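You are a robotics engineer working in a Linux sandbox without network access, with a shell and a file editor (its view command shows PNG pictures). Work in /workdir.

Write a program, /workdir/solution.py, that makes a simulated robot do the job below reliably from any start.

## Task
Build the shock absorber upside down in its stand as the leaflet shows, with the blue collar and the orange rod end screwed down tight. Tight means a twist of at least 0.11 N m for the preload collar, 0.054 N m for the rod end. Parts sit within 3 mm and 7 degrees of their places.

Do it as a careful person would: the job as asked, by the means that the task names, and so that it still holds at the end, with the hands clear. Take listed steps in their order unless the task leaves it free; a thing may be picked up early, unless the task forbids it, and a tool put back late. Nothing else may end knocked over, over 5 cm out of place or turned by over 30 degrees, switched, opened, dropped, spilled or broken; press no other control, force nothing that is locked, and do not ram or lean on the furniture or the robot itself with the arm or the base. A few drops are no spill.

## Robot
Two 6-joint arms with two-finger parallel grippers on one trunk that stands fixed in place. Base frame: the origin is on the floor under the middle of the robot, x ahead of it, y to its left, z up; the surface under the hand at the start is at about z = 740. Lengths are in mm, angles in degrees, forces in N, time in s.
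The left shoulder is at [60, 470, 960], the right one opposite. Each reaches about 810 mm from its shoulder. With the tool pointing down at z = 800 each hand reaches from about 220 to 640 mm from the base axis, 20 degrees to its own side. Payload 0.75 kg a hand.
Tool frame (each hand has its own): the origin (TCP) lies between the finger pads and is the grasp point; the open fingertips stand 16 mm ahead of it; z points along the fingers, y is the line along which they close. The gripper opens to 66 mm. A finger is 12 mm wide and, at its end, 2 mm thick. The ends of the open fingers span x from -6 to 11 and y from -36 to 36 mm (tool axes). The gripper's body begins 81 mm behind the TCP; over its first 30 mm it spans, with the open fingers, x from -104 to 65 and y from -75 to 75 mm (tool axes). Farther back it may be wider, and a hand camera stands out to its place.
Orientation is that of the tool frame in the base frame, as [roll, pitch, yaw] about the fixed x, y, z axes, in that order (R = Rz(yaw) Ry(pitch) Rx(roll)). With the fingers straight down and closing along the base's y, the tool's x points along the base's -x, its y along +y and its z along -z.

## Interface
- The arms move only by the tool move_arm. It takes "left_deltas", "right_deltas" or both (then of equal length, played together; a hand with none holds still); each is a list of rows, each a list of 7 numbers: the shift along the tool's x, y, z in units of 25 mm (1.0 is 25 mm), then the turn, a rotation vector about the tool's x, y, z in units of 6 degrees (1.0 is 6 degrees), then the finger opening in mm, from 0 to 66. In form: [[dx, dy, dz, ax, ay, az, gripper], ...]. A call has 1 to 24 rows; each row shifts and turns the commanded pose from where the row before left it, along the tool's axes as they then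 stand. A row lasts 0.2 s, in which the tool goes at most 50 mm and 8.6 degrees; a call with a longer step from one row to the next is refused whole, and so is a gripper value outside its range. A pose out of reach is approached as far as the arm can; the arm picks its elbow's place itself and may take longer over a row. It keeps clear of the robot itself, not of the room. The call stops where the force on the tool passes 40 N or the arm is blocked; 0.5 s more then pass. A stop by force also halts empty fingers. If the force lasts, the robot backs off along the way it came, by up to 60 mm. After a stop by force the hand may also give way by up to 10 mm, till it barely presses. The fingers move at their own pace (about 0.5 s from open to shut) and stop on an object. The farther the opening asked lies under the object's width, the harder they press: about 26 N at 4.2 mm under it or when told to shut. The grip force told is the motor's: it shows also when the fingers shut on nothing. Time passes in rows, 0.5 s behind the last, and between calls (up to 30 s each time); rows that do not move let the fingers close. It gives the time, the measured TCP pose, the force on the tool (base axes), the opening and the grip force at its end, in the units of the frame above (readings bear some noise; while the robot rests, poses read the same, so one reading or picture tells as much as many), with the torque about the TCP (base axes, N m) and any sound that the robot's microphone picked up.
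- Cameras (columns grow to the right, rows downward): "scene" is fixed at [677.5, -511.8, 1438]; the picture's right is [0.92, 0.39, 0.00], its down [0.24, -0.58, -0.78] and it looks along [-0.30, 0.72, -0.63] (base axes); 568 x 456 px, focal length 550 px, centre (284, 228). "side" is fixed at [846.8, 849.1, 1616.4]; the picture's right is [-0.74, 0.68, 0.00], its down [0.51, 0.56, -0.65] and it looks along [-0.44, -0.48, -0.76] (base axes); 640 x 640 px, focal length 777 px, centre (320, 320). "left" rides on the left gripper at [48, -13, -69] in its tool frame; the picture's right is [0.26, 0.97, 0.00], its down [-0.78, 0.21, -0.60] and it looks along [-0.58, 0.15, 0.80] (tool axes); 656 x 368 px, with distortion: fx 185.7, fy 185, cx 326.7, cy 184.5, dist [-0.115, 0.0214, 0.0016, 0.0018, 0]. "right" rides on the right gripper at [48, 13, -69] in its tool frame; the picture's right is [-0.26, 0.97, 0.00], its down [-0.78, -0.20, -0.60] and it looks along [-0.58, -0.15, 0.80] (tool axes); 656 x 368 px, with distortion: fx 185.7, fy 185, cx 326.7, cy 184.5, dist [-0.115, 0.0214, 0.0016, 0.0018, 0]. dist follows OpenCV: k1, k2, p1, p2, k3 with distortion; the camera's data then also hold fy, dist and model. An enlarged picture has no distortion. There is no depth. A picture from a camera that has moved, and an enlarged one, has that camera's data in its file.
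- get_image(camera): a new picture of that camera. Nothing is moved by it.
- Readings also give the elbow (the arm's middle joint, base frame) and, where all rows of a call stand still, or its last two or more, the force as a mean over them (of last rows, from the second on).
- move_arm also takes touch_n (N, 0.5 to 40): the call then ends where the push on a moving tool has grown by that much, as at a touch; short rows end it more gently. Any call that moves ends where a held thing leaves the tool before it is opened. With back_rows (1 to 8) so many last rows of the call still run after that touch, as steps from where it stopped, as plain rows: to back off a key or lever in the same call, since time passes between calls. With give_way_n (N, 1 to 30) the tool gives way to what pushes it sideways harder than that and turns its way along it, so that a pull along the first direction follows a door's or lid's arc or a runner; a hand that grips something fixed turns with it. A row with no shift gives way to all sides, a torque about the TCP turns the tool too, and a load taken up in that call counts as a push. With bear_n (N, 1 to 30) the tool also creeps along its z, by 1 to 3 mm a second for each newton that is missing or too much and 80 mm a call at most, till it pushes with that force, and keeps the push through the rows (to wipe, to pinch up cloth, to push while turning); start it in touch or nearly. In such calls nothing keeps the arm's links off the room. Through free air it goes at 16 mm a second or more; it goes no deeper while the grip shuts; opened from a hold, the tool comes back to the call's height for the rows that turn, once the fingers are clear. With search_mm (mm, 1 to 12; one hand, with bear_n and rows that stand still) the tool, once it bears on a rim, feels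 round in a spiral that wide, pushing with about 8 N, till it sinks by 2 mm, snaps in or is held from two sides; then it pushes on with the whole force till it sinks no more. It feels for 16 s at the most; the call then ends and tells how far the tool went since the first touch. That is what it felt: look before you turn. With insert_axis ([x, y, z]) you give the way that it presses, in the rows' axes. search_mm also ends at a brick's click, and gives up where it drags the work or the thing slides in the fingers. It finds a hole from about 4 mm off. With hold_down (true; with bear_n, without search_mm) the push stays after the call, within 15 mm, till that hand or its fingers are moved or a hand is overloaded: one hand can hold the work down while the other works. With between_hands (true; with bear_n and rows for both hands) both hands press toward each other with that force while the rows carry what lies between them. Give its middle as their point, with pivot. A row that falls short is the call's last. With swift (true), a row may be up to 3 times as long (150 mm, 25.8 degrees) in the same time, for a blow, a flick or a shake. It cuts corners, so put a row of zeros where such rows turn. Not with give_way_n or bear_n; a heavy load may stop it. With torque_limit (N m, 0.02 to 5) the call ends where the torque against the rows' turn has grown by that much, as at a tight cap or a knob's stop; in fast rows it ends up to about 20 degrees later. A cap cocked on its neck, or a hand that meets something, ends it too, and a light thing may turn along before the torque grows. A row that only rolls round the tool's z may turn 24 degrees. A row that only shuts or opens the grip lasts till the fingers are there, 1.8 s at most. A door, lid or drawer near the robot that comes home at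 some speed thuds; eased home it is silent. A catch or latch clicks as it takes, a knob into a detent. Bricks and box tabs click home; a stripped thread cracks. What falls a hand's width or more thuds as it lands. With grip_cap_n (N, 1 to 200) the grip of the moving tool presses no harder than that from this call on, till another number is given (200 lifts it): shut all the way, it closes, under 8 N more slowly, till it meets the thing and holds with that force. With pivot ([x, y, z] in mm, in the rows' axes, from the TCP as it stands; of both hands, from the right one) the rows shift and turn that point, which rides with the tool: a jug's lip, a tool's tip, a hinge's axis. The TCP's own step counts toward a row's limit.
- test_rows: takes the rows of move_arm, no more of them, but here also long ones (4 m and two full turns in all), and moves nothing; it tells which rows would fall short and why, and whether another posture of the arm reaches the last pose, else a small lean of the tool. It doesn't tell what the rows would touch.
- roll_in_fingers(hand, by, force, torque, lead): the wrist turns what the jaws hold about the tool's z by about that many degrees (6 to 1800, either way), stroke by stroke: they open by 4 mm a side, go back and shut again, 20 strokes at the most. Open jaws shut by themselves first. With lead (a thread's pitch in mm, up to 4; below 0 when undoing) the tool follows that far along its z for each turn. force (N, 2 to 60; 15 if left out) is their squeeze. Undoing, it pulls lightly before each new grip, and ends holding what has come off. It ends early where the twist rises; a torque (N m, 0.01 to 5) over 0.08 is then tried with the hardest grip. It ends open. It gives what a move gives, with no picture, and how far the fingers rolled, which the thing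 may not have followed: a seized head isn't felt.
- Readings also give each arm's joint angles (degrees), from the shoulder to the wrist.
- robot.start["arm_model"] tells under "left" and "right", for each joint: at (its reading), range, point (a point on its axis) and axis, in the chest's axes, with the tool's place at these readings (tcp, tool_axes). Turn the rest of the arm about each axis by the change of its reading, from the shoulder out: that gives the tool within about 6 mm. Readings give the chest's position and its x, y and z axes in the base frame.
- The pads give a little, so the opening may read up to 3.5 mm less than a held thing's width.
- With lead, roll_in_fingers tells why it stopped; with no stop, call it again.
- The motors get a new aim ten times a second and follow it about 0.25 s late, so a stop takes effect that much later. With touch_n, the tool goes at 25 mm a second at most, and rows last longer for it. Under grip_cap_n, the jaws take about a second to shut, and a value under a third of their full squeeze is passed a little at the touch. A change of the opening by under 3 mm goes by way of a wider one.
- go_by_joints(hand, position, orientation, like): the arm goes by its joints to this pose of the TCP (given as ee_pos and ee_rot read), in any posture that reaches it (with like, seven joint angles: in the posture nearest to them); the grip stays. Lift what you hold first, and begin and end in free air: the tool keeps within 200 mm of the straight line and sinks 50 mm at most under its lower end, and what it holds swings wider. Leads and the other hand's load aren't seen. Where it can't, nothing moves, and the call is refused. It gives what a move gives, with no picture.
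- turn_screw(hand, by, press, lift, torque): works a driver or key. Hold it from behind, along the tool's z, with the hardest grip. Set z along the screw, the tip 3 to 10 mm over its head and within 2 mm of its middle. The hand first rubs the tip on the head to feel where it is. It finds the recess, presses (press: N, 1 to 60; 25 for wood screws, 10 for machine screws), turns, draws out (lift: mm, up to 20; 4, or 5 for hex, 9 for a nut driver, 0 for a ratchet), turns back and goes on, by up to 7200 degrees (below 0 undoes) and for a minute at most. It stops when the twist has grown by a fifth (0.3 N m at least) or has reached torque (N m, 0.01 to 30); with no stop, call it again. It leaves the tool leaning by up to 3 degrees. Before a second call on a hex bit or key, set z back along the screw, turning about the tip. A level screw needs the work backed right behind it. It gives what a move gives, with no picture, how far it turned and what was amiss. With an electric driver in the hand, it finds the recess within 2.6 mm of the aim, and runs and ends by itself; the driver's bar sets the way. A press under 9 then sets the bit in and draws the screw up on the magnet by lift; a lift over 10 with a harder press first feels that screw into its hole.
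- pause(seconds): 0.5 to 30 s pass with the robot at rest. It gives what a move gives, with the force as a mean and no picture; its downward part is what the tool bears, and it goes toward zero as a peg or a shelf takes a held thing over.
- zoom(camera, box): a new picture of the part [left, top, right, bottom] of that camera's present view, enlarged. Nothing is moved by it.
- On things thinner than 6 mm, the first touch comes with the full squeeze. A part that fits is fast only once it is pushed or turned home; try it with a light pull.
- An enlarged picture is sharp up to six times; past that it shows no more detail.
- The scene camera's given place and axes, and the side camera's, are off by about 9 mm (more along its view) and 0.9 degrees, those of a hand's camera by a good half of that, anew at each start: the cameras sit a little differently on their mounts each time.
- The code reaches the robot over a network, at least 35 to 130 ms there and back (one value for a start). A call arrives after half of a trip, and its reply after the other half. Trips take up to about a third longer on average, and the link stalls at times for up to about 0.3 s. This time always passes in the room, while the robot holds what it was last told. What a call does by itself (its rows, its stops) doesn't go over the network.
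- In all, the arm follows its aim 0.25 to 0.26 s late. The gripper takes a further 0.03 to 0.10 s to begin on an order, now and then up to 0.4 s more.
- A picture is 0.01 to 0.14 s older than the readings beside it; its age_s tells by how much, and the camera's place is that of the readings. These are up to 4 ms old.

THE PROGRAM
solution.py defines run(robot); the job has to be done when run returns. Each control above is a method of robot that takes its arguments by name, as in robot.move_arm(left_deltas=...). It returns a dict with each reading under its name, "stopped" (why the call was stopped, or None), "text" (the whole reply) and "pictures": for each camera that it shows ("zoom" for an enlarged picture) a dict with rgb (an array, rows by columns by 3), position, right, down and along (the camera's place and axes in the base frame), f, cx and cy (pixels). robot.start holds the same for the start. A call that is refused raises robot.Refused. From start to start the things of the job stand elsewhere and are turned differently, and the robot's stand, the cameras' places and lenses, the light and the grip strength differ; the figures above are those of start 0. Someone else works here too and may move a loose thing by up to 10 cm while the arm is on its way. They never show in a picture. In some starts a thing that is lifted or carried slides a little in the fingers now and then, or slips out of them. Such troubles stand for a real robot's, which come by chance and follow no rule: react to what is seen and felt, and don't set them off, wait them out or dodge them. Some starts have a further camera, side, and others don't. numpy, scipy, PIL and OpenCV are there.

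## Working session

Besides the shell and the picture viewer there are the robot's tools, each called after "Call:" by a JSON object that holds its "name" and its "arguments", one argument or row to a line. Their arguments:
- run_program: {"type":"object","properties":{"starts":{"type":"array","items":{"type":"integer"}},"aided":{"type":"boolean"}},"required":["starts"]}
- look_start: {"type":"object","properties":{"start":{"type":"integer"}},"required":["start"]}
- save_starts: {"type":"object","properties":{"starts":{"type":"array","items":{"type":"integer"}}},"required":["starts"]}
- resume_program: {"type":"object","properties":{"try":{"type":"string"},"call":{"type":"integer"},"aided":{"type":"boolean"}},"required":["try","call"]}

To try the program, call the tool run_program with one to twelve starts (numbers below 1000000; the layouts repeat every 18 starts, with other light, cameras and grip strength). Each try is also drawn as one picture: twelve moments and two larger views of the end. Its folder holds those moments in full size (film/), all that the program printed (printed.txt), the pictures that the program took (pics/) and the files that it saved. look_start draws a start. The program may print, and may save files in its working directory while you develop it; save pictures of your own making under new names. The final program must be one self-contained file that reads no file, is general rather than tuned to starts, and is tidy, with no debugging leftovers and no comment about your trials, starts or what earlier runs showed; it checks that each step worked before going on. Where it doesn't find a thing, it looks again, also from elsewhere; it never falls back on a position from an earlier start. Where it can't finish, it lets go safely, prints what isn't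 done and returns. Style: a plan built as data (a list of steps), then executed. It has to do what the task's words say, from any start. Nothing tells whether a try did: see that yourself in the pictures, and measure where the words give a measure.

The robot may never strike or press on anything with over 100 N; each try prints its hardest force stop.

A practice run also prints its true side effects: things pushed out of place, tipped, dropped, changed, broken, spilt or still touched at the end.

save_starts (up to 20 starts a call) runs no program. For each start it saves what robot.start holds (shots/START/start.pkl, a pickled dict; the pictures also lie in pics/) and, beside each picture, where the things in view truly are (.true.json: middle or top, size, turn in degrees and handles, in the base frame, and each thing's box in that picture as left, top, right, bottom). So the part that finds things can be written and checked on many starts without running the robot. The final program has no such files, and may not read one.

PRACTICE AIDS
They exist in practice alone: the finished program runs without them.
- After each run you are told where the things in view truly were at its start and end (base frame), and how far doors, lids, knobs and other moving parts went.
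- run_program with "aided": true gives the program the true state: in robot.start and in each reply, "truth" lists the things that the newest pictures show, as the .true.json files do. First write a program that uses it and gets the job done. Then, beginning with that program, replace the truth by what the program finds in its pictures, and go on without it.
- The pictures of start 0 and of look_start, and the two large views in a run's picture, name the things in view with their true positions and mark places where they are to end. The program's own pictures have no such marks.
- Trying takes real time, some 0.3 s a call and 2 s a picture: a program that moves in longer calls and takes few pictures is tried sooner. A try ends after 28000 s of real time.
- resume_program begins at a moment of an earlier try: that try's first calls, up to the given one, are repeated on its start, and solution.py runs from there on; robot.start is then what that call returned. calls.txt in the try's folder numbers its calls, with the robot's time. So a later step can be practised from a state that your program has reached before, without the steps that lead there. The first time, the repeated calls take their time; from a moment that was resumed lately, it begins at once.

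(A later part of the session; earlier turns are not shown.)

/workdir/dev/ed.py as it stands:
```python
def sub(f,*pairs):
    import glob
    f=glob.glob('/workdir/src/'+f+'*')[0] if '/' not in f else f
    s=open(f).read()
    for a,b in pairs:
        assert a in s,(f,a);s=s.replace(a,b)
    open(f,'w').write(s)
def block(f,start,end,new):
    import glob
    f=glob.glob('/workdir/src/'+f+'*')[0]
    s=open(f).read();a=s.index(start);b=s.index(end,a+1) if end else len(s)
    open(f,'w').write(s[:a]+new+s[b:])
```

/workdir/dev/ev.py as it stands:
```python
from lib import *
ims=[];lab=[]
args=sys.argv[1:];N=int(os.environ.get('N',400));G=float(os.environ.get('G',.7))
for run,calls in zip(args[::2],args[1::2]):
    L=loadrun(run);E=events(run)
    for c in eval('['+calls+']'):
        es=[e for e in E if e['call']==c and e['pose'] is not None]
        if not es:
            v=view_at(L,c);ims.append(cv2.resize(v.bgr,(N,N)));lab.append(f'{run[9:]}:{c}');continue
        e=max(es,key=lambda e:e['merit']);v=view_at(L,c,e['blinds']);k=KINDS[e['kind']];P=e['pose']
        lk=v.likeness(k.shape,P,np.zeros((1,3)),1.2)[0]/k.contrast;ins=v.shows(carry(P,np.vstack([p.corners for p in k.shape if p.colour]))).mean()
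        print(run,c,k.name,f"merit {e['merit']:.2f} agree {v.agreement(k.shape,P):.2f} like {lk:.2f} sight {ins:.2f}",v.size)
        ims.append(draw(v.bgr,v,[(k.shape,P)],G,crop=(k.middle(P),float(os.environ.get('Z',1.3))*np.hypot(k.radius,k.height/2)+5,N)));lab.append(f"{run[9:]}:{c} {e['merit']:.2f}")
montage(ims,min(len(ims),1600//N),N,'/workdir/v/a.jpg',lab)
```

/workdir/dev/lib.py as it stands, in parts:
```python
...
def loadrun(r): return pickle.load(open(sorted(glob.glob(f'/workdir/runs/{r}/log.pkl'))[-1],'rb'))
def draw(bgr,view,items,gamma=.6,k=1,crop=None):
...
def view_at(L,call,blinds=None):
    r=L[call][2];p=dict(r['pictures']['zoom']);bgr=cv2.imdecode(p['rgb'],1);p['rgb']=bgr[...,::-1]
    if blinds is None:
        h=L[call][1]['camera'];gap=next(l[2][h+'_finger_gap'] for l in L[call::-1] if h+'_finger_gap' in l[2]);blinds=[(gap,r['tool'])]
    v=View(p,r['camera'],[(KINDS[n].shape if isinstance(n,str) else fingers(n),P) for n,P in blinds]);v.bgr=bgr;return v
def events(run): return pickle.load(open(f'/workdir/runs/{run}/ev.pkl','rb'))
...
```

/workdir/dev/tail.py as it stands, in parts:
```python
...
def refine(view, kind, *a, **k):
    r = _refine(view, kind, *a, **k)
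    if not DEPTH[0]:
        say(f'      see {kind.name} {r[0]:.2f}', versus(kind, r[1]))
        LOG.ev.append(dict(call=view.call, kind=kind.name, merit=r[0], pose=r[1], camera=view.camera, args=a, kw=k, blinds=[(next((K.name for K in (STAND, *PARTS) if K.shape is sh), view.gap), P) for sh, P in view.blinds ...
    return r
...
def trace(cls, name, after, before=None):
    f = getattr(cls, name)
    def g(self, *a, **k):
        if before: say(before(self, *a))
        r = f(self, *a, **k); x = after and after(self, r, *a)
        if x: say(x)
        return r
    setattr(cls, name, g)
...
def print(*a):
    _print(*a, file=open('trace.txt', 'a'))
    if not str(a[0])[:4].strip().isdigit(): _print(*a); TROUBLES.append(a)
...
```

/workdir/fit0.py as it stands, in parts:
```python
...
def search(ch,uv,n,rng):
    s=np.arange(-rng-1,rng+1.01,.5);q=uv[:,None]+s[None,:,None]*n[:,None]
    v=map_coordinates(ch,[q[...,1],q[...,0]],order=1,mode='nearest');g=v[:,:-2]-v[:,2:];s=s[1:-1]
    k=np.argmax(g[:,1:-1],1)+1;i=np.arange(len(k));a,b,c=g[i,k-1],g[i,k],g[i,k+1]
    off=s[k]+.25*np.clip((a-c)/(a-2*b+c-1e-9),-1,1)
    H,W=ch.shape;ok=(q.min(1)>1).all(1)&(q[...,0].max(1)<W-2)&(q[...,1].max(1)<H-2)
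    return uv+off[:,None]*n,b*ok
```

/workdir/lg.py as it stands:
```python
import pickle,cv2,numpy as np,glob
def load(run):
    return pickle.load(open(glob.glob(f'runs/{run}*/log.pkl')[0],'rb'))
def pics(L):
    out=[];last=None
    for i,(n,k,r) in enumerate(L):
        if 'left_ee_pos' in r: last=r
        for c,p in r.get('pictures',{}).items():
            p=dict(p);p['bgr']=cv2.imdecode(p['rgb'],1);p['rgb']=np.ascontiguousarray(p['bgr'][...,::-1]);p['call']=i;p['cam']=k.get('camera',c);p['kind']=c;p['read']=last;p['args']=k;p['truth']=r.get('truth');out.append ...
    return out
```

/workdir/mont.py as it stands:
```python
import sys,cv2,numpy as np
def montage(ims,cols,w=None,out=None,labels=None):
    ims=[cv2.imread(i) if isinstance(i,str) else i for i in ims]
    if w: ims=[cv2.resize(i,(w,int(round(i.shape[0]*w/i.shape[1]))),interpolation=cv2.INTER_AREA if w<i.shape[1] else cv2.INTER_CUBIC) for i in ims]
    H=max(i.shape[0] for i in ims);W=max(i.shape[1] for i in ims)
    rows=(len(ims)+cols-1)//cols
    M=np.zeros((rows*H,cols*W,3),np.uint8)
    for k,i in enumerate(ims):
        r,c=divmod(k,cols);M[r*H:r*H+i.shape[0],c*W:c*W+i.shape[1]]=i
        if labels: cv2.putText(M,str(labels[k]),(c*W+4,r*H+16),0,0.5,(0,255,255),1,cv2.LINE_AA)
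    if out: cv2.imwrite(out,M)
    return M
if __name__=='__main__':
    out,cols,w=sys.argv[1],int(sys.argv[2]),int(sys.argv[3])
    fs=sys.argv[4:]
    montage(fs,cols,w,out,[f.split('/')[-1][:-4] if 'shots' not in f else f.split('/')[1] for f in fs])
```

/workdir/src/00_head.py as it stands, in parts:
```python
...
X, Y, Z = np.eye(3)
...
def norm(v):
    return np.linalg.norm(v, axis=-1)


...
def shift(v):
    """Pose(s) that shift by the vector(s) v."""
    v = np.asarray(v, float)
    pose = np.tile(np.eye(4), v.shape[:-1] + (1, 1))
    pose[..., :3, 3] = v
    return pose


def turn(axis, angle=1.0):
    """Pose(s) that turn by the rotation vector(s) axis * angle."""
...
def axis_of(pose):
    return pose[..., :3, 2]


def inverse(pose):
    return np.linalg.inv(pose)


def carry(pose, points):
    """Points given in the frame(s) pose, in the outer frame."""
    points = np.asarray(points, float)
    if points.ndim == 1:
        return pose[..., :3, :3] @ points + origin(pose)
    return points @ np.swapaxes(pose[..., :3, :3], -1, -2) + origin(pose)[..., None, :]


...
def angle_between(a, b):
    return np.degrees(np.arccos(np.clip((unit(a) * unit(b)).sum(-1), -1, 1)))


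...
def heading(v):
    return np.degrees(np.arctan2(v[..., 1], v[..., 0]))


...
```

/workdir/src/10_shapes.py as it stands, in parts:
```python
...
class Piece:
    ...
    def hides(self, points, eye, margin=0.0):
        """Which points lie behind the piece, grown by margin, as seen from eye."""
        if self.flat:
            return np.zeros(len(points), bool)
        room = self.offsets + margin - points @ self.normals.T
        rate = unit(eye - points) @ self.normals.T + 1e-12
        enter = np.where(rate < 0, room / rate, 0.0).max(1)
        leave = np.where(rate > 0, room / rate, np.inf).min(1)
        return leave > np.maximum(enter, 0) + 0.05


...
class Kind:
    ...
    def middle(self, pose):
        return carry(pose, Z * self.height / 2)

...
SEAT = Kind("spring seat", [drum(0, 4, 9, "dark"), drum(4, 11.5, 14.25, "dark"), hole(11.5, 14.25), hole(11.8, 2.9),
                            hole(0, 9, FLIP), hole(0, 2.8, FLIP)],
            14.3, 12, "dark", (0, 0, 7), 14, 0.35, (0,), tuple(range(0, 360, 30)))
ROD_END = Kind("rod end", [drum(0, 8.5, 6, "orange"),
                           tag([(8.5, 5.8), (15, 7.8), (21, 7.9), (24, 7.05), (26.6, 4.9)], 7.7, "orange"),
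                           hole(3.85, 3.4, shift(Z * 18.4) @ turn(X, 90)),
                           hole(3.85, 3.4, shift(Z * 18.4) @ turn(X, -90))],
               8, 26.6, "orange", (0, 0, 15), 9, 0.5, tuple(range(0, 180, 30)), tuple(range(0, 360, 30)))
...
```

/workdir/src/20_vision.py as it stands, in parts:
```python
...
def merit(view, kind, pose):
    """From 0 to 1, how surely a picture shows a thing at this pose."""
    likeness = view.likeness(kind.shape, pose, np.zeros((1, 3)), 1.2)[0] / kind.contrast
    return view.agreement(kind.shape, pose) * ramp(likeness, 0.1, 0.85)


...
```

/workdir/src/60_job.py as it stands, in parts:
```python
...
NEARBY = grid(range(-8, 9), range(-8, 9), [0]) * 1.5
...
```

```bash
cd /workdir/dev; export OMP_NUM_THREADS=1 OPENBLAS_NUM_THREADS=1; cat > c3.py <<'E'
from lib import *
ims=[];lab=[]
for s in (81,83,72,75):
    run=f'025_start{s}';L=loadrun(run);E=events(run)
    e=[e for e in E if e['kind']=='rod end' and 'axes' in e['kw'] and L[e['call']][1]['camera']=='left'][0]
    v=view_at(L,e['call'],e['blinds']);T=L[e['call']][2]['tool'];g=e['args'][0][0]
    for P in (g,e['pose']):
        v0=copy(v);v0.blinds=[];im=draw(v.bgr,v,[(ROD_END.shape,P)],.7,crop=(ROD_END.middle(g),17,400));ims.append(im);lp=inverse(T)@P
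        lab.append(f"{s} {merit(v,ROD_END,P):.2f} {carry(lp,15*Z).round(1)} {np.degrees(lp[0,2]):.1f}")
montage(ims,4,400,'/workdir/v/a.jpg',lab)
E
python c3.py; cd ../runs/025_start83;  awk '$1>=575 && $1<=600' trace.txt | grep -v "see stand" | cut -c1-200 | head -20
```

```text
 579       settle [ 0.3 -1.3  4.7] [ 0.6 -0.9 -1.1] [ 0.5 -1.  -1.1] [-1.  -0.1 -1.3] [ 0.8  0.8 -1.7] [-0.4  1.1 -2.4] [-0.8  0.9 -1.1] [ 1.2 -2.7  0.3] [ 0.4 -1.   1. ] ang 0.4 F-2
 580       see rod end 0.71 [316.    6.1 753.6] y58.8 t0.6 | err [ 3.  -2.9  0.6] y59 t0
 580       settle [ 0.7 -0.6  0.5] ang 0.7 F0
 581       grip left 0 -> 6.8
 583       see rod end 0.61 [316.3   6.8 787.2] y58.8 t1.9 | err [ 3.3 -3.2 -0.8] y59 t1
 583       in hand [ 0.3  0.2 13.2] axis [-0.9  0.7] gap 6.8
 583   insert rod end
 585     travel left [392. 124. 916.] err [-2.7  0.5  1.2] q [-47. -52.  68.   1.  73. -40.]
 587       shaft tip off [  0.6  -0.2 115. ] [370.2 126.9 812.6] y52.2 t0.3 | err [ 4.2 -2.1 -0.4] y-128 t0
 588       see rod end 0.91 [390.7 124.5 900. ] y172.1 t2.9 | err [ 7.7 -2.5 -3. ] y172 t2
 588       in hand [-1.4  0.3 15.7] axis [-3.7  0.6] gap 6.8
 594       lower to 875.1 True (1.8,1.3,6.9|-2) (1.3,-1.3,7.2|-0) (-0.3,-0.6,7.9|-1) (-0.1,0.4,5.9|3) (-0.1,1.3,0.3|2)
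 595       see rod end 0.92 [370.6 128.  887. ] y172.5 t2.2 | err [ 8.6 -2.  -5. ] y173 t4
 595       in hand [-2.4  0.4 17.4] axis [-5.7  0.6] gap 6.8
 595   set_down rod end
 596     travel left [307.  33. 802.] err [ 0.3 -0.5 -1.1] q [-61. -41.  74.   1.  52.  -2.]
 597       see rod end 0.93 [310.4  29.9 782. ] y120.0 t0.5 | err [ 6.4 -5.1 -4. ] y120 t6
 597       in hand [-2.3  0.5 17.2] axis [-5.3  0.6] gap 6.8
```

View /workdir/v/a.jpg

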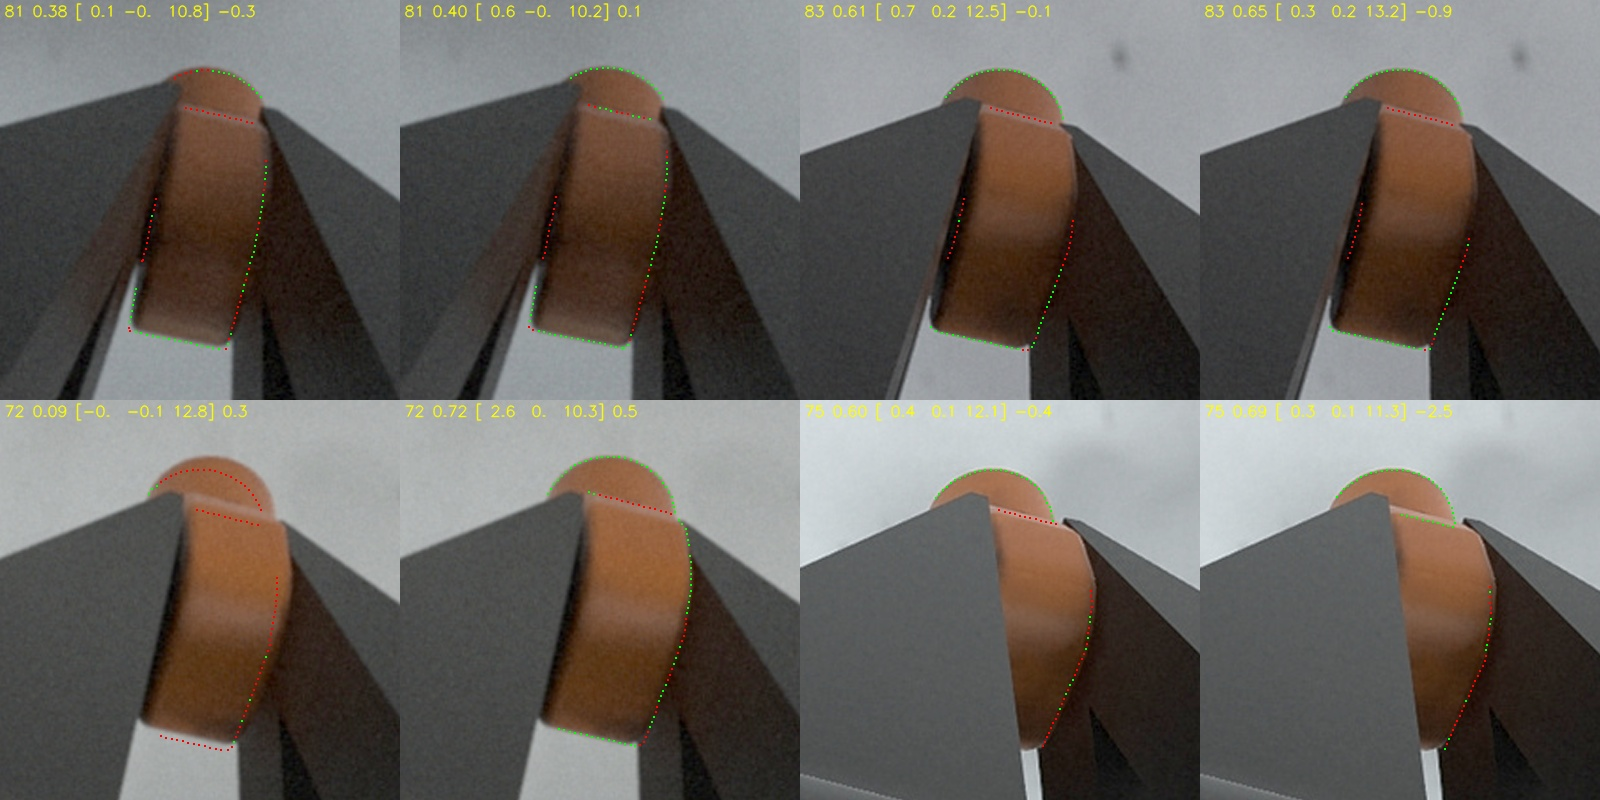

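```bash
cd /workdir/dev; python - <<'E'
import re,glob,numpy as np,pickle
for d in sorted(glob.glob('/workdir/runs/025_start*')):
    out=[]
    for l in open(d+'/trace.txt'):
        if ' insert ' in l: out.append('|'+l.split()[-1][:4])
        if ' set_down ' in l: out.append('|v')
        if 'lower to' in l:
            s=re.findall(r'\(([-\d.]+),([-\d.]+),([-\d.]+)\|(-?\d+)\)',l);F=max([int(x[3]) for x in s]+[0])
            out.append(f"{len(s)}"+(f"X({s[-1][2]},{F}N)" if 'False' in l else f'({F}N)' if F>8 else ''))
    print(d[-2:],' '.join(out))
for d in sorted(glob.glob('/workdir/runs/025_start*')):
    L=pickle.load(open(d+'/log.pkl','rb'))
    i=next(i for i,(n,k,r) in enumerate(L) if i>85 and any(17.5<r.get(h+'_finger_gap',0)<20 for h in('left','right')))
    def yw(j,n='shock body'):
        t=[t for t in L[j][2].get('truth',[]) if t['name']==n];return int(t[0]['yaw']) if t else None
    g=[l for l in open(d+'/trace.txt') if 'grasp shock body' in l][-1]
    print(d[-2:],[yw(j) for j in range(i-1,i+7)],g.split('body')[1].strip())
E
```

```text
72 |body 3 11 1 4 |coll 2 6 10 3 |v 4 |stop 2 6 4 3 |spri 2 10 8 3(9N) |seat 3 |v 3X(13.8,2N) |seat 3 12 5 2(9N) |v 4 |end 2 10X(1.3,18N)
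73 |body 2 6 1 3 |coll 1 2 9(13N) 4(12N) |stop 6 7 3 1
74 |body 3 11 1 3 |v 5 |coll 6 5 9 2 |v 4 |stop 3 11 4 4(9N) |spri 2 9 9 3 |v 10X(0.6,10N) |seat 3 11 1 4 |v 4 |end 2 7 0 0
75 |body 6 15(9N) 3 4(9N) |v 8X(1.6,14N) |coll 3 10 8 2 |stop 3 8 5 2 |spri 3 7 8 3 |v 7X(1.9,10N) |seat 3 6 1 5(9N) |end 2 14X(1.0,14N)
76 |body 6 8 1 2 |coll 4 11 8 2 |v 5 |stop 5 4 4 2 |spri 6 8 7 3(9N) |seat 2 5 1 3 |v 5 |end 7 15(9N) 0 0
77 |body 3 7 1 2 |v 5 |coll 6 7 9 4 |stop 4 6 4 1 |spri 2 10 8 2(9N) |seat 2 7 3 8 |end 4 19X(1.3,16N)
80 |body 5 19X(0.3,16N) 3 30(15N) 8X(4.9,14N) 5 8 4X(4.1,14N) 4 6 2 4X(4.8,10N) 2 22(14N) 3 4 |v 2 |coll 3 12 9 2 |v 5 |stop 3 6 4 2(9N) |spri 2 8 8 11X(0.7,18N) 4 6 9 7X(1.8,14N) |v 5 |seat 5 6 2 4(14N) |v 5 |end 4 9 0 0
81 |body 4 7 1 3 |v 4 |coll 4 7 8 4 |stop 3 6 3 9X(1.7,13N) |spri 3 11 8 4 |v 10X(1.3,8N) |seat 3 16X(-10.0,13N) 2 5 3 7 |v 6 |end 15(13N) |v 5 |end 5 |v 5X(8.4,13N) |end 4 9X(9.5,2N) 3 17(9N) 0 4
83 |body 3 10 1 3 |v 5 |coll 3 4 10 2(10N) |stop 6 6 4 5(12N) |v 4 |spri 5 13 7 5(10N) |seat 4 13 2 10X(1.1,14N) |v 5(10N) |end 5 |v 3 |end 4 11X(1.6,13N)
85 |body 1 15 0 6 |v 8X(2.2,12N) |coll 2 8 9 3(9N) |v 8X(1.5,15N) |stop 3 4 5 0 |spri 5 9 8 3 |v 7X(2.6,14N) |seat 4 6 1 4 |v 7X(1.9,11N) |v 7X(2.4,15N) |v 6X(2.8,15N) |v 6X(3.1,17N) |v 6X(2.9,13N) |v 6X(3.3,16N)
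86 |body 1 11 1 5 |v 7X(1.8,15N) |coll 8 2 8 2 |stop 2 9 3 2 |v 8X(-0.2,18N) |spri 3 11 7 2(10N) |seat 3 7 1 5 |v 5 |end 4 13X(1.0,13N)
89 |body 3 9(13N) 4 2(10N)
72 [-90, -90, -90, -90, -90, -90, -90, -48] 0.3 left direct=True lean 0 q [-50. -28.  47.   0.  71.  40.]
73 [-93, -93, -93, -93, -93, -93, -93, -28] 3.9 left direct=True lean 30 q [-52. -21.  39.   3.  43.  -5.]
74 [-94, -94, -94, -94, -95, -94, -94, -66] 1.7 left direct=True lean 20 q [-47. -25.  44.  12.  54. -34.]
75 [-80, -80, -77, -77, -77, -77, -77, -8] 2.7 left direct=True lean 20 q [-58. -24.  41.  -3.  53.   8.]
76 [-93, -93, -93, -93, -93, -93, -93, -105] 5.0 left direct=True lean 30 q [-50. -25.  46.   2.  39.  -3.]
77 [-92, -92, -92, -92, -92, -92, -92, -94] 4.9 left direct=True lean 30 q [-44. -21.  38.  -2.  43.   3.]
80 [-90, -90, -90, -90, -90, -82, -82, -65] 2.1 left direct=True lean 20 q [-50. -24.  42.   2.  53.  -6.]
81 [-93, -93, -93, -92, -93, -93, -93, -123] 4.2 left direct=True lean 30 q [-45. -24.  45.  -3.  40.   5.]
83 [-94, -94, -93, -94, -94, -93, -93, -115] 5.1 right direct=True lean 30 q [ 32. -30.  57.  34.  57.  93.]
85 [-90, -90, -90, -90, -90, -90, -90, -78] 3.8 right direct=True lean 20 q [  45.  -41.   74.  -16.   41. -138.]
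86 [-94, -94, -94, -94, -94, -94, -94, 11] 1.3 right direct=True lean 10 q [ 43. -33.  57.   7.  73.  43.]
89 [-83, -83, -83, -83, -83, -83, -83, -22] 0.6 left direct=True lean 10 q [-56. -29.  49.  -5.  61.  30.]
```

```bash
cd /workdir/dev; cat > inhand.py <<'E'
import re,glob,numpy as np,sys
for d in sorted(glob.glob(f'/workdir/runs/{sys.argv[1]}_start*')):
    seq=[]
    def flush():
        if seq:
            a=np.array([s[1] for s in seq])
            if (np.ptp(a,axis=0)>[1,1,1,2,2]).any() or abs(a[0,2]-11)>3 or abs(a[0,0]-2)>2.2: print(d.split('start')[1],seq[0][2],' '.join(f"{c}:({v[0]},{v[2]},{v[3]}|{m})" for c,v,k,m in seq)[:230])
        seq.clear()
    for l in open(d+'/trace.txt'):
        m=re.search(r'see (.*?) (\d\.\d\d) ',l)
        if m: last=m
        if ' grip ' in l: flush()
        m=re.search(r'in hand \[(.*?)\] axis \[(.*?)\]',l)
        if m: seq.append((int(l[:4]),np.array((m[1]+' '+m[2]).split(),float),last[1],last[2]))
    flush()
E
python inhand.py 025; python inhand.py 024; cd ../runs/025_start80;  awk '$1>=536 && $1<=612' trace.txt | grep -v "see stand\|travel" | cut -c1-260 | head -30
```

```text
72 rod end 502:(0.4,15.3,-7.5|0.73) 505:(-0.5,16.8,-9.1|0.82)
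73 preload collar 143:(2.9,11.8,-0.2|0.77) 148:(2.9,11.9,-0.1|0.78) 151:(2.9,11.9,-0.1|0.76) 167:(3.0,13.3,-0.5|0.18)
74 preload collar 156:(-0.6,10.2,27.8|0.62) 160:(-1.0,11.6,26.6|0.69)
74 spring seat 482:(3.7,11.2,-12.0|0.76) 485:(3.9,12.7,-12.2|0.78)
74 rod end 573:(1.4,13.9,0.1|0.86) 576:(1.5,15.5,-0.0|0.74)
74 rod end 600:(0.5,12.1,-0.3|0.76) 604:(0.1,12.8,-0.9|0.75) 608:(-0.3,13.4,-1.7|0.77) 616:(0.1,13.0,-1.1|0.74)
75 shock body 97:(6.2,18.9,-18.9|0.83) 102:(7.1,22.2,-18.9|0.81) 110:(7.1,22.2,-18.9|0.78) 133:(7.2,21.9,-19.5|0.76)
75 rod end 522:(0.3,11.3,-2.5|0.80) 527:(0.6,10.8,-2.2|0.79) 531:(1.4,10.5,0.6|0.72)
76 preload collar 179:(3.0,11.8,19.2|0.71) 185:(3.0,11.8,18.1|0.72) 191:(3.0,11.8,18.2|0.75) 213:(2.8,12.0,15.4|0.33)
76 spring seat 429:(3.3,12.4,0.2|0.76) 434:(2.9,12.5,-2.4|0.72) 438:(3.2,12.5,0.3|0.78) 448:(3.3,12.5,-1.7|0.70)
76 rod end 514:(0.0,13.6,-0.9|0.82) 519:(-0.3,14.2,-1.4|0.80) 528:(-0.2,14.1,-1.6|0.80) 544:(-1.0,15.3,-4.3|0.89)
77 spring seat 430:(2.4,9.9,-9.9|0.53) 435:(1.8,11.2,-10.4|0.56) 439:(1.9,11.0,-10.5|0.57) 458:(2.6,9.4,-11.1|0.75)
77 rod end 479:(0.8,10.0,0.1|0.76) 485:(1.8,8.4,2.1|0.69) 491:(1.9,8.2,2.8|0.68)
80 shock body 101:(2.4,11.7,-19.1|0.80) 105:(2.9,12.6,-19.2|0.82) 112:(2.9,12.6,-19.2|0.83) 135:(2.6,16.6,-8.2|0.57) 140:(2.6,15.2,-11.1|0.83) 182:(3.8,17.2,0.0|0.42) 189:(1.0,15.0,-6.7|0.54) 205:(1.7,17.9,2.3|0.53) 211:(1.4,18.7,1.9|0.55) 224:
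80 coil spring 532:(2.9,12.2,-10.0|0.86) 537:(2.9,12.2,-10.1|0.74) 541:(2.8,12.3,-10.1|0.74) 569:(5.9,9.7,0.5|0.52) 574:(6.7,10.7,-1.2|0.57) 580:(6.8,10.6,-1.1|0.60) 603:(2.7,12.7,-1.6|0.79)
80 spring seat 666:(4.5,12.3,-0.1|0.77) 671:(4.5,12.3,-0.2|0.83) 678:(4.5,12.3,-0.1|0.84) 691:(4.5,12.1,-1.1|0.80)
80 rod end 719:(-0.6,12.7,-0.1|0.83) 721:(-0.7,12.7,-0.7|0.74)
80 rod end 767:(1.8,12.6,-2.8|0.66) 772:(3.0,10.7,-0.6|0.62) 778:(3.3,10.4,0.1|0.61) 788:(3.5,10.0,-0.1|0.63)
81 shock body 103:(4.3,11.4,-28.3|0.77) 107:(4.2,11.6,-28.3|0.75) 113:(4.3,11.5,-28.5|0.78) 125:(4.3,11.4,-28.5|0.75)
81 rod end 597:(7.8,2.3,17.3|0.59) 602:(7.3,3.8,15.8|0.62) 619:(5.6,5.6,16.0|0.62) 622:(-0.2,11.5,4.6|0.69) 624:(-0.8,12.4,3.3|0.72)
81 rod end 646:(-1.1,14.1,-3.9|0.70) 653:(5.7,7.1,26.6|0.63) 660:(2.9,6.1,17.7|0.72) 663:(3.3,5.3,17.5|0.72)
81 rod end 688:(-1.0,14.9,-3.2|0.69) 694:(-0.8,14.7,-2.8|0.84) 700:(1.3,11.5,0.1|0.78) 714:(1.1,11.7,0.5|0.71) 719:(1.7,10.9,0.7|0.77) 741:(1.8,10.8,0.7|0.83)
83 shock body 119:(1.9,11.9,28.7|0.86) 123:(0.7,13.9,28.6|0.85) 128:(0.8,13.9,28.6|0.86) 143:(-1.3,14.2,28.4|0.25)
83 coil spring 403:(0.5,11.1,-43.8|0.63) 407:(-0.5,12.8,-44.0|0.67)
83 coil spring 433:(2.8,11.2,-0.3|0.85) 438:(2.8,11.2,-0.3|0.80) 445:(2.8,11.2,-0.3|0.78) 471:(2.8,11.1,3.6|0.74)
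83 rod end 583:(0.3,13.2,-0.9|0.61) 588:(-1.4,15.7,-3.7|0.91) 595:(-2.4,17.4,-5.7|0.92) 597:(-2.3,17.2,-5.3|0.93)
85 shock body 139:(4.4,12.8,19.5|0.70) 142:(4.5,12.5,19.6|0.83) 145:(4.5,12.4,19.6|0.85) 167:(4.5,12.3,18.8|0.75)
85 spring seat 533:(2.8,10.7,5.5|0.83) 538:(2.9,10.8,10.2|0.79) 544:(2.9,10.8,10.2|0.78) 556:(2.9,10.8,10.2|0.76)
86 shock body 131:(3.6,13.0,9.8|0.84) 135:(3.5,13.1,9.8|0.85) 138:(3.5,13.1,9.8|0.88) 156:(3.4,13.0,11.9|0.85)
86 spring seat 492:(2.6,12.6,-11.3|0.76) 496:(2.9,12.2,-12.1|0.76) 501:(3.0,12.0,-12.8|0.81) 515:(2.9,12.1,-14.3|0.73)
86 rod end 637:(-1.0,11.9,-10.3|0.77) 640:(-1.4,12.4,-11.0|0.80)
89 shock body 117:(4.6,10.8,-10.2|0.80) 121:(4.7,11.2,-10.2|0.86) 126:(4.7,11.2,-10.2|0.85) 142:(4.4,10.8,-10.8|0.83)
7 spring seat 455:(4.2,11.5,-18.2|0.59) 461:(4.1,11.1,-20.8|0.72) 468:(4.2,11.0,-21.5|0.72)
 536       shaft tip off [ -0.3  -0.1 115. ] [435.7 231.9 812. ] y115.0 t0.2 | err [-0.3  7.9 -1. ] y-67 t0
 537       see coil spring 0.74 [454.7 223.9 921.5] y160.5 t0.3 | err [-0.3  6.9 -0.5] y120 t1
 537       in hand [ 2.9  0.  12.2] axis [-10.1  -0. ] gap 24.2
 540       lower to 874.5 True (0.8,0.1,4.2|3) (-0.7,0.4,-0.3|2)
 541       see coil spring 0.74 [436.1 231.  906.4] y159.9 t0.4 | err [ 0.1  7.  -0.6] y119 t0
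 541       in hand [ 2.8  0.1 12.3] axis [-10.1   0. ] gap 24.2
 549       lower to 865.5 True (0.7,0.3,7.6|1) (0.9,0.5,6.8|1) (-0.8,-0.7,6.7|1) (0.7,-0.8,6.3|-0) (0.1,1.0,6.3|-1) (0.1,0.1,3.5|2) (-0.7,0.1,-0.7|0) (-0.5,0.1,-1.1|2)
 557       lower to 795.0 True (1.4,-2.2,59.5|1) (0.8,-0.6,58.3|2) (1.2,-0.5,47.3|3) (0.4,0.6,37.7|2) (0.8,0.2,28.5|2) (-0.3,0.8,18.6|3) (0.1,0.2,8.3|3) (1.0,0.2,-1.4|3)
 568       lower to 789.5 False (-0.3,0.3,1.1|6) (-1.2,-0.1,1.0|11) (-1.7,-0.4,0.9|11) (-1.7,-0.4,0.9|9) (0.2,0.5,0.7|9) (0.3,0.4,0.7|13) (0.1,0.1,0.6|14) (0.1,-0.0,0.5|16) (-0.7,-0.5,0.4|18) (2.2,1.3,0.6|4) (3.5,2.5,0.7|3)
 569       see coil spring 0.39 [433.4 233.6 821. ] y160.6 t3.0 | err [-0.6  7.6 -1. ] y116 t2
 569       see coil spring 0.52 [432.5 233.3 824.5] y160.4 t8.7 | err [-1.5  7.3  2.5] y116 t2
 569       in hand [ 5.9 -0.2  9.7] axis [ 0.5 -0. ] gap 24.2
 573       shaft tip off [  0.1  -0.2 115. ] [436.5 231.9 812.3] y115.0 t0.0 | err [ 0.5  6.9 -0.7] y-65 t0
 574       see coil spring 0.44 [454.9 219.2 919.6] y145.3 t0.3 | err [-1.1  8.2  2.6] y100 t6
 574       see coil spring 0.57 [453.9 219.6 918.6] y145.3 t1.9 | err [-2.1  8.6  1.6] y100 t6
 574       in hand [ 6.7 -0.5 10.7] axis [-1.2  0.2] gap 24.2
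 579       lower to 874.8 True (1.3,0.7,5.1|0) (-1.3,-1.0,2.0|2) (0.1,-0.4,1.4|2) (0.4,-0.0,-0.5|1)
 580       see coil spring 0.60 [436.7 232.3 906.6] y144.7 t0.2 | err [-2.3  8.3  1.6] y100 t4
 580       in hand [ 6.8 -0.6 10.6] axis [-1.1  0.4] gap 24.2
 586       lower to 865.8 True (0.0,0.3,5.2|2) (-0.1,0.9,1.1|2) (0.3,1.1,-0.4|1) (-1.0,-0.5,-1.5|2) (-0.6,-0.4,-2.0|1) (-0.4,-0.2,-2.2|1)
 595       lower to 795.3 True (1.9,1.2,59.3|2) (2.5,1.5,55.8|-1) (-0.4,-0.1,55.7|0) (-1.0,-0.3,45.5|2) (0.0,-0.3,35.7|2) (0.5,-0.0,25.8|3) (0.5,-0.1,15.9|1) (0.4,-0.5,5.2|2) (0.1,-0.2,-1.7|2)
 602       lower to 789.8 False (-0.8,-0.3,2.1|7) (-0.9,-0.4,2.0|10) (-1.6,-0.7,1.9|14) (-1.5,-0.6,1.9|13) (-0.1,0.6,1.8|11) (-0.3,0.6,1.7|14) (4.1,3.0,1.8|2)
 603       see coil spring 0.24 [432.6 234.6 825.1] y145.0 t1.4 | err [-4.4  8.6  3.1] y100 t1
 603       see coil spring 0.79 [436.8 232.4 821.9] y145.0 t2.0 | err [-0.2  6.4 -0.1] y100 t1
 603       in hand [ 2.7  0.1 12.7] axis [-1.6  0.6] gap 24.2
 603     leave coil spring rel 166.0 z 822.0 stand -65.0
 609       see coil spring 0.92 [436.5 232.4 820.8] y115.0 t0.7 | err [ 0.5  7.4 -0.2] y101 t0
 609 STEP put the spring seat on  t=937 real=2073 cpu=96
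 609     grasp spring seat 9.0 right direct=False lean 0 q [ 48. -48.  98.  -0.  40.   1.]
```

```bash
cd /workdir/dev; export OMP_NUM_THREADS=1 OPENBLAS_NUM_THREADS=1; N=400 Z=.8 python ev.py 025_start80 105,112,135,569 025_start81 113 025_start83 128,143 025_start72 106
```

```text
025_start80 105 shock body merit 0.82 agree 0.82 like 1.12 sight 1.00 [656 373]
025_start80 112 shock body merit 0.83 agree 0.83 like 1.17 sight 1.00 [656 373]
025_start80 135 shock body merit 0.57 agree 0.57 like 1.15 sight 1.00 [656 373]
025_start80 569 coil spring merit 0.52 agree 0.50 like 0.86 sight 1.00 [656 373]
025_start81 113 shock body merit 0.78 agree 0.78 like 1.23 sight 1.00 [656 373]
025_start83 128 shock body merit 0.86 agree 0.85 like 1.13 sight 0.77 [656 373]
025_start83 143 shock body merit 0.25 agree 0.25 like 1.43 sight 0.77 [656 373]Traceback (most recent call last):
  File "/workdir/dev/ev.py", line 9, in <module>
    v=view_at(L,c);ims.append(cv2.resize(v.bgr,(N,N)));lab.append(f'{run[9:]}:{c}');continue
  File "/workdir/dev/lib.py", line 66, in view_at
    r=L[call][2];p=dict(r['pictures']['zoom']);bgr=cv2.imdecode(p['rgb'],1);p['rgb']=bgr[...,::-1]
                        ~~~~~~~~~~~~~^^^^^^^^
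KeyError: 'zoom'
```

View /workdir/v/a.jpg

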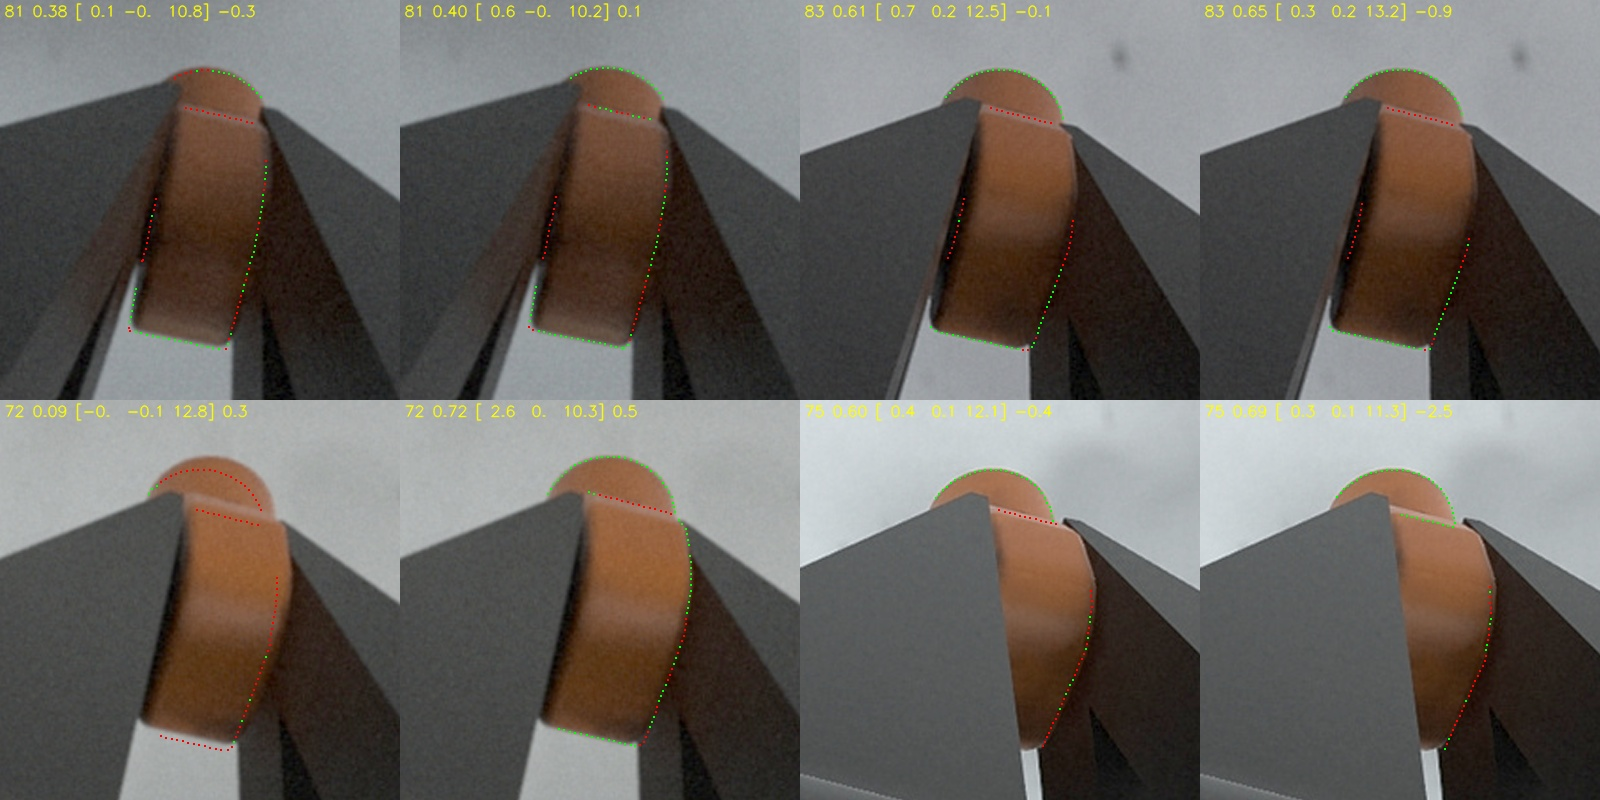

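```bash
cd /workdir/dev; export OMP_NUM_THREADS=1 OPENBLAS_NUM_THREADS=1; N=400 Z=.9 python ev.py 025_start80 105,135,569 025_start83 128 && echo ok
```

```text
025_start80 105 shock body merit 0.82 agree 0.82 like 1.12 sight 1.00 [656 373]
025_start80 135 shock body merit 0.57 agree 0.57 like 1.15 sight 1.00 [656 373]
025_start80 569 coil spring merit 0.52 agree 0.50 like 0.86 sight 1.00 [656 373]
025_start83 128 shock body merit 0.86 agree 0.85 like 1.13 sight 0.77 [656 373]
ok
```

View /workdir/v/a.jpg

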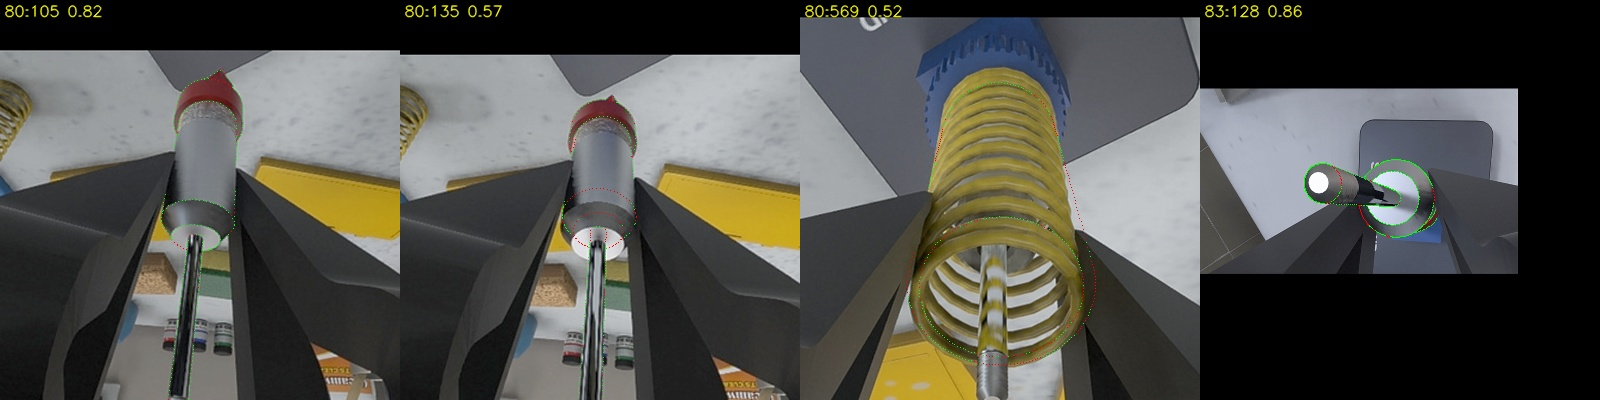

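```bash
cd /workdir/dev; export OMP_NUM_THREADS=1 OPENBLAS_NUM_THREADS=1; cat > st.py <<'E'
import re,glob,numpy as np,pickle,sys
for d in sorted(glob.glob(f'/workdir/runs/{sys.argv[1]}_start*')):
    L=pickle.load(open(d+'/log.pkl','rb'));out=[]
    steps=[(int(l[:4]),l.split('STEP ')[1].split('  ')[0]) for l in open(d+'/trace.txt') if 'STEP' in l]
    for name in ('shock stand','shock parts holder'):
      last=None
      for i,(n,k,r) in enumerate(L):
        for t in r.get('truth',[]):
            if t['name']==name:
                v=np.r_[t['centre'][:2],t['yaw'],t['tilt']]
                if last is None: last=first=v
                if (abs(v-last)>[2,2,3,1]).any(): last=v;s=[s for c,s in steps if c<i][-1].split();out.append(f"{name[6]}{i}{s[0][0]}{s[-2][:3]}{(v-first).astype(int).tolist()}".replace(' ',''))
    print(d.split('start')[1],' '.join(out)[:300])
E
python st.py 025; grep -h "wind" ../runs/025_start77/trace.txt | cut -c1-250 | sed -n '1,7p'; awk '$1>=84 && $1<=112' ../runs/025_start85/trace.txt | cut -c1-250 | tail -9
```

```text
72 s259scol[0,1,-5,0]
73 s262scol[0,1,-4,0]
74 s310scol[2,0,-6,0] p150pcol[-3,0,0,0]
75 s316scol[0,1,-4,0]
76 s94bwit[10,-23,1,0] s95bwit[3,-38,-1,0] s97bwit[-8,-45,-1,0] s102bwit[2,-36,0,0] s289scol[1,-35,-5,0]
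77 s279scol[5,-3,-2,0] s311scol[7,-4,-6,0]
80 s937send[0,-1,-4,0]
81 s308scol[1,-1,-4,0] s620pend[-9,9,10,47] s621pend[10,-2,11,0] s916send[9,0,7,0] p321psto[-1,3,1,0] p322psto[-5,2,1,0]
83 s266scol[3,-2,0,0] s328scol[3,-1,-4,0]
85 s98bwit[-21,32,-1,0] s101bwit[-19,37,0,0] s102bwit[-16,36,0,1] s104bwit[-22,33,-1,0] s106bwit[-19,33,0,1] s171pthe[-20,28,3,0] s342scol[-18,27,-2,0]
86 s97bwit[1,-25,0,0] s98bwit[-3,-35,1,0] s99bwit[-10,-41,-1,0] s100bwit[-15,-42,0,0] s101bwit[-18,-40,-1,0] s107bwit[-12,-38,-1,0] s262scol[-10,-41,-1,0] s342scol[-9,-41,-6,0]
89 s93bwit[13,-28,1,0] s94bwit[8,-43,0,1] s96bwit[14,-35,1,1] s98bwit[11,-36,0,0]
 241     wind False 0 rel 73.0 z 787.0 stand -93.0 gap 29.9 -144:-0.01/2 -35:0.01/6 75:0.04/6 146:0.02/6
 253     wind False 290 rel 144.0 z 786.0 stand -93.0 gap 30.3 -144:0.02/0 -35:0.01/9 76:-0.02/2 146:-0.01/2
 268     wind False 581 rel -143.0 z 786.0 stand -94.0 gap 30.9 -143:-0.01/2 -35:0.05/3 75:0.01/1 146:0.02/1
 309     wind True 871 rel 1.0 z 785.0 stand -98.0 gap 30.3 -143:-0.01/2 -35:0.07/1 15:0.02/6 23:0.03/14 31:0.04/14 39:-0.01/11 47:0.06/16 55:0.13/15 57:0.14/15 61:0.16/15 63:0.16/16 66:0.19/14 69:0.16/15 73:0.12/15 75:0.25/14 78:0.26/16 81:0.27/15 8
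 536     wind False 90 rel -8.0 z 879.0 stand -99.0 gap 15.0 2:0.03/12 -89:-0.04/-2 20:0.03/4 130:0.03/4 161:0.04/3
 544     wind False 340 rel 82.0 z 878.0 stand -99.0 gap 6.8 -108:-0.03/0 1:0.02/1 111:0.02/0 162:0.01/5
 559     wind False 610 rel -99.0 z 878.0 stand -99.0 gap 6.8 -18:-0.00/-1 91:0.04/11 161:-0.02/5
  89       settle [-2.8  5.4  9.3] [-0.3  0.9 -0.2] ang 0.3 F2
  93       settle [0.3 0.2 6.3] [-0.3 -0.8 -1.4] [-0.2  0.5 -3.1] [ 0.  -0.3 -0.9] ang 0.1 F-3
  94       see stand 0.79 [467.5   5.3 757.4] y101.9 t0.2 | err [ 2.5 -5.7  2.4] y103 t0
  96       settle [-0.1 -0.5 -1.2] [-0.6  0.8 -3.1] [-0.2  0.1 -0.2] ang 0.1 F-3
  97       grip left 0 -> 24.5
 106       settle [-1.8 -1.9 -0.1] [-2.7 -0.2  0. ] [-2.6 -0.1  0. ] [ 0.8  2.9 -0.1] [3.2 2.7 0.1] [3.  2.5 0.1] [-2.4 -1.1  0. ] [-1.8 -0.3  0.3] [ 0.6 -1.2  1. ] ang 1.0 F0
 109       see stand 0.92 [448.3  38.8 756.7] y101.7 t0.1 | err [ 2.3 -4.2  1.7] y102 t0
 109 STEP put the shock body into the stand  t=192 real=509 cpu=52
 109     grasp shock body 3.2 right direct=True lean 20 q [ 33. -30.  54.  22.  66.  86.]
```

```bash
cd /workdir/dev; export OMP_NUM_THREADS=1 OPENBLAS_NUM_THREADS=1
python - <<'E'
from ed import *
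sub('10',("        return leave > np.maximum(enter, 0) + 0.05","        return np.minimum(leave, norm(eye - points)) > np.maximum(enter, 0) + 0.05"))
E
cat > c4.py <<'E'
from lib import *
ims=[];lab=[]
for s,cs in ((72,(400,403,407)),(77,None)):
    run=f'025_start{s}';L=loadrun(run);E=events(run)
    for e in [e for e in E if e['kind']=='spring seat'][:3]:
        v=view_at(L,e['call'],e['blinds']);m=SEAT.middle(e['pose']);R=[]
        for P in [np.eye(4)]+[turn(Z,y)@turn(Y,22) for y in range(0,360,45)]:
            g=shift(m)@P@shift(-Z*6)
            sure,p=refine(v,SEAT,[g],np.array([5,5,1,5,5,15]),shifts=NEARBY);s2,p2=refine(v,SEAT,[p],np.array([5,5,1,5,5,15]))
            R.append((s2,p2,f"{sure:.2f}/{angle_between(axis_of(p),Z):.0f}@{heading(axis_of(p)):.0f}>{s2:.2f}/{angle_between(axis_of(p2),Z):.0f}@{heading(axis_of(p2)):.0f}"))
        R.sort(key=lambda r:-r[0]);print(s,e['call'],f"was {e['merit']:.2f}/{angle_between(axis_of(e['pose']),Z):.0f}@{heading(axis_of(e['pose'])):.0f}",*[r[2] for r in R[:6]])
        ims.append(draw(v.bgr,v,[(SEAT.shape,R[0][1])],.5,crop=(m,20,266)));lab.append(f"{s}:{e['call']}")
montage(ims,6,266,'/workdir/v/a.jpg',lab)
E
python c4.py
```

```text
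72 400 was 0.76/20@120 0.77/18@150>0.78/19@149 0.77/17@146>0.77/19@149 0.77/20@119>0.77/20@120 0.76/14@157>0.77/16@153 0.65/6@-30>0.76/9@119 0.75/7@148>0.76/9@124
72 403 was 0.65/31@110 0.76/27@180>0.77/27@180 0.77/27@180>0.77/27@180 0.78/27@-171>0.77/27@180 0.71/27@145>0.71/29@146 0.71/28@145>0.71/28@146 0.42/3@-1>0.69/26@142
72 407 was 0.62/49@122 0.75/27@-179>0.75/27@-179 0.75/27@-179>0.75/27@-179 0.77/26@-173>0.75/27@-179 0.63/27@172>0.75/27@-179 0.60/26@169>0.75/27@-179 0.75/27@-179>0.74/27@-179
77 417 was 0.81/26@-171 0.81/25@-170>0.82/26@-171 0.81/26@-170>0.81/27@-171 0.78/26@178>0.78/26@178 0.70/26@131>0.71/27@133 0.71/27@134>0.71/27@134 0.59/16@83>0.69/28@113
77 421 was 0.86/30@180 0.86/30@180>0.86/30@180 0.60/26@25>0.60/26@23 0.60/26@24>0.60/26@24 0.56/3@94>0.59/15@167 0.55/1@132>0.58/16@169 0.55/1@148>0.58/16@168
77 427 was 0.83/30@179 0.83/30@179>0.83/30@179 0.68/26@179>0.83/30@179 0.61/39@23>0.61/39@23 0.61/39@23>0.61/40@23 0.45/12@11>0.54/19@171 0.53/5@-14>0.54/2@16
```

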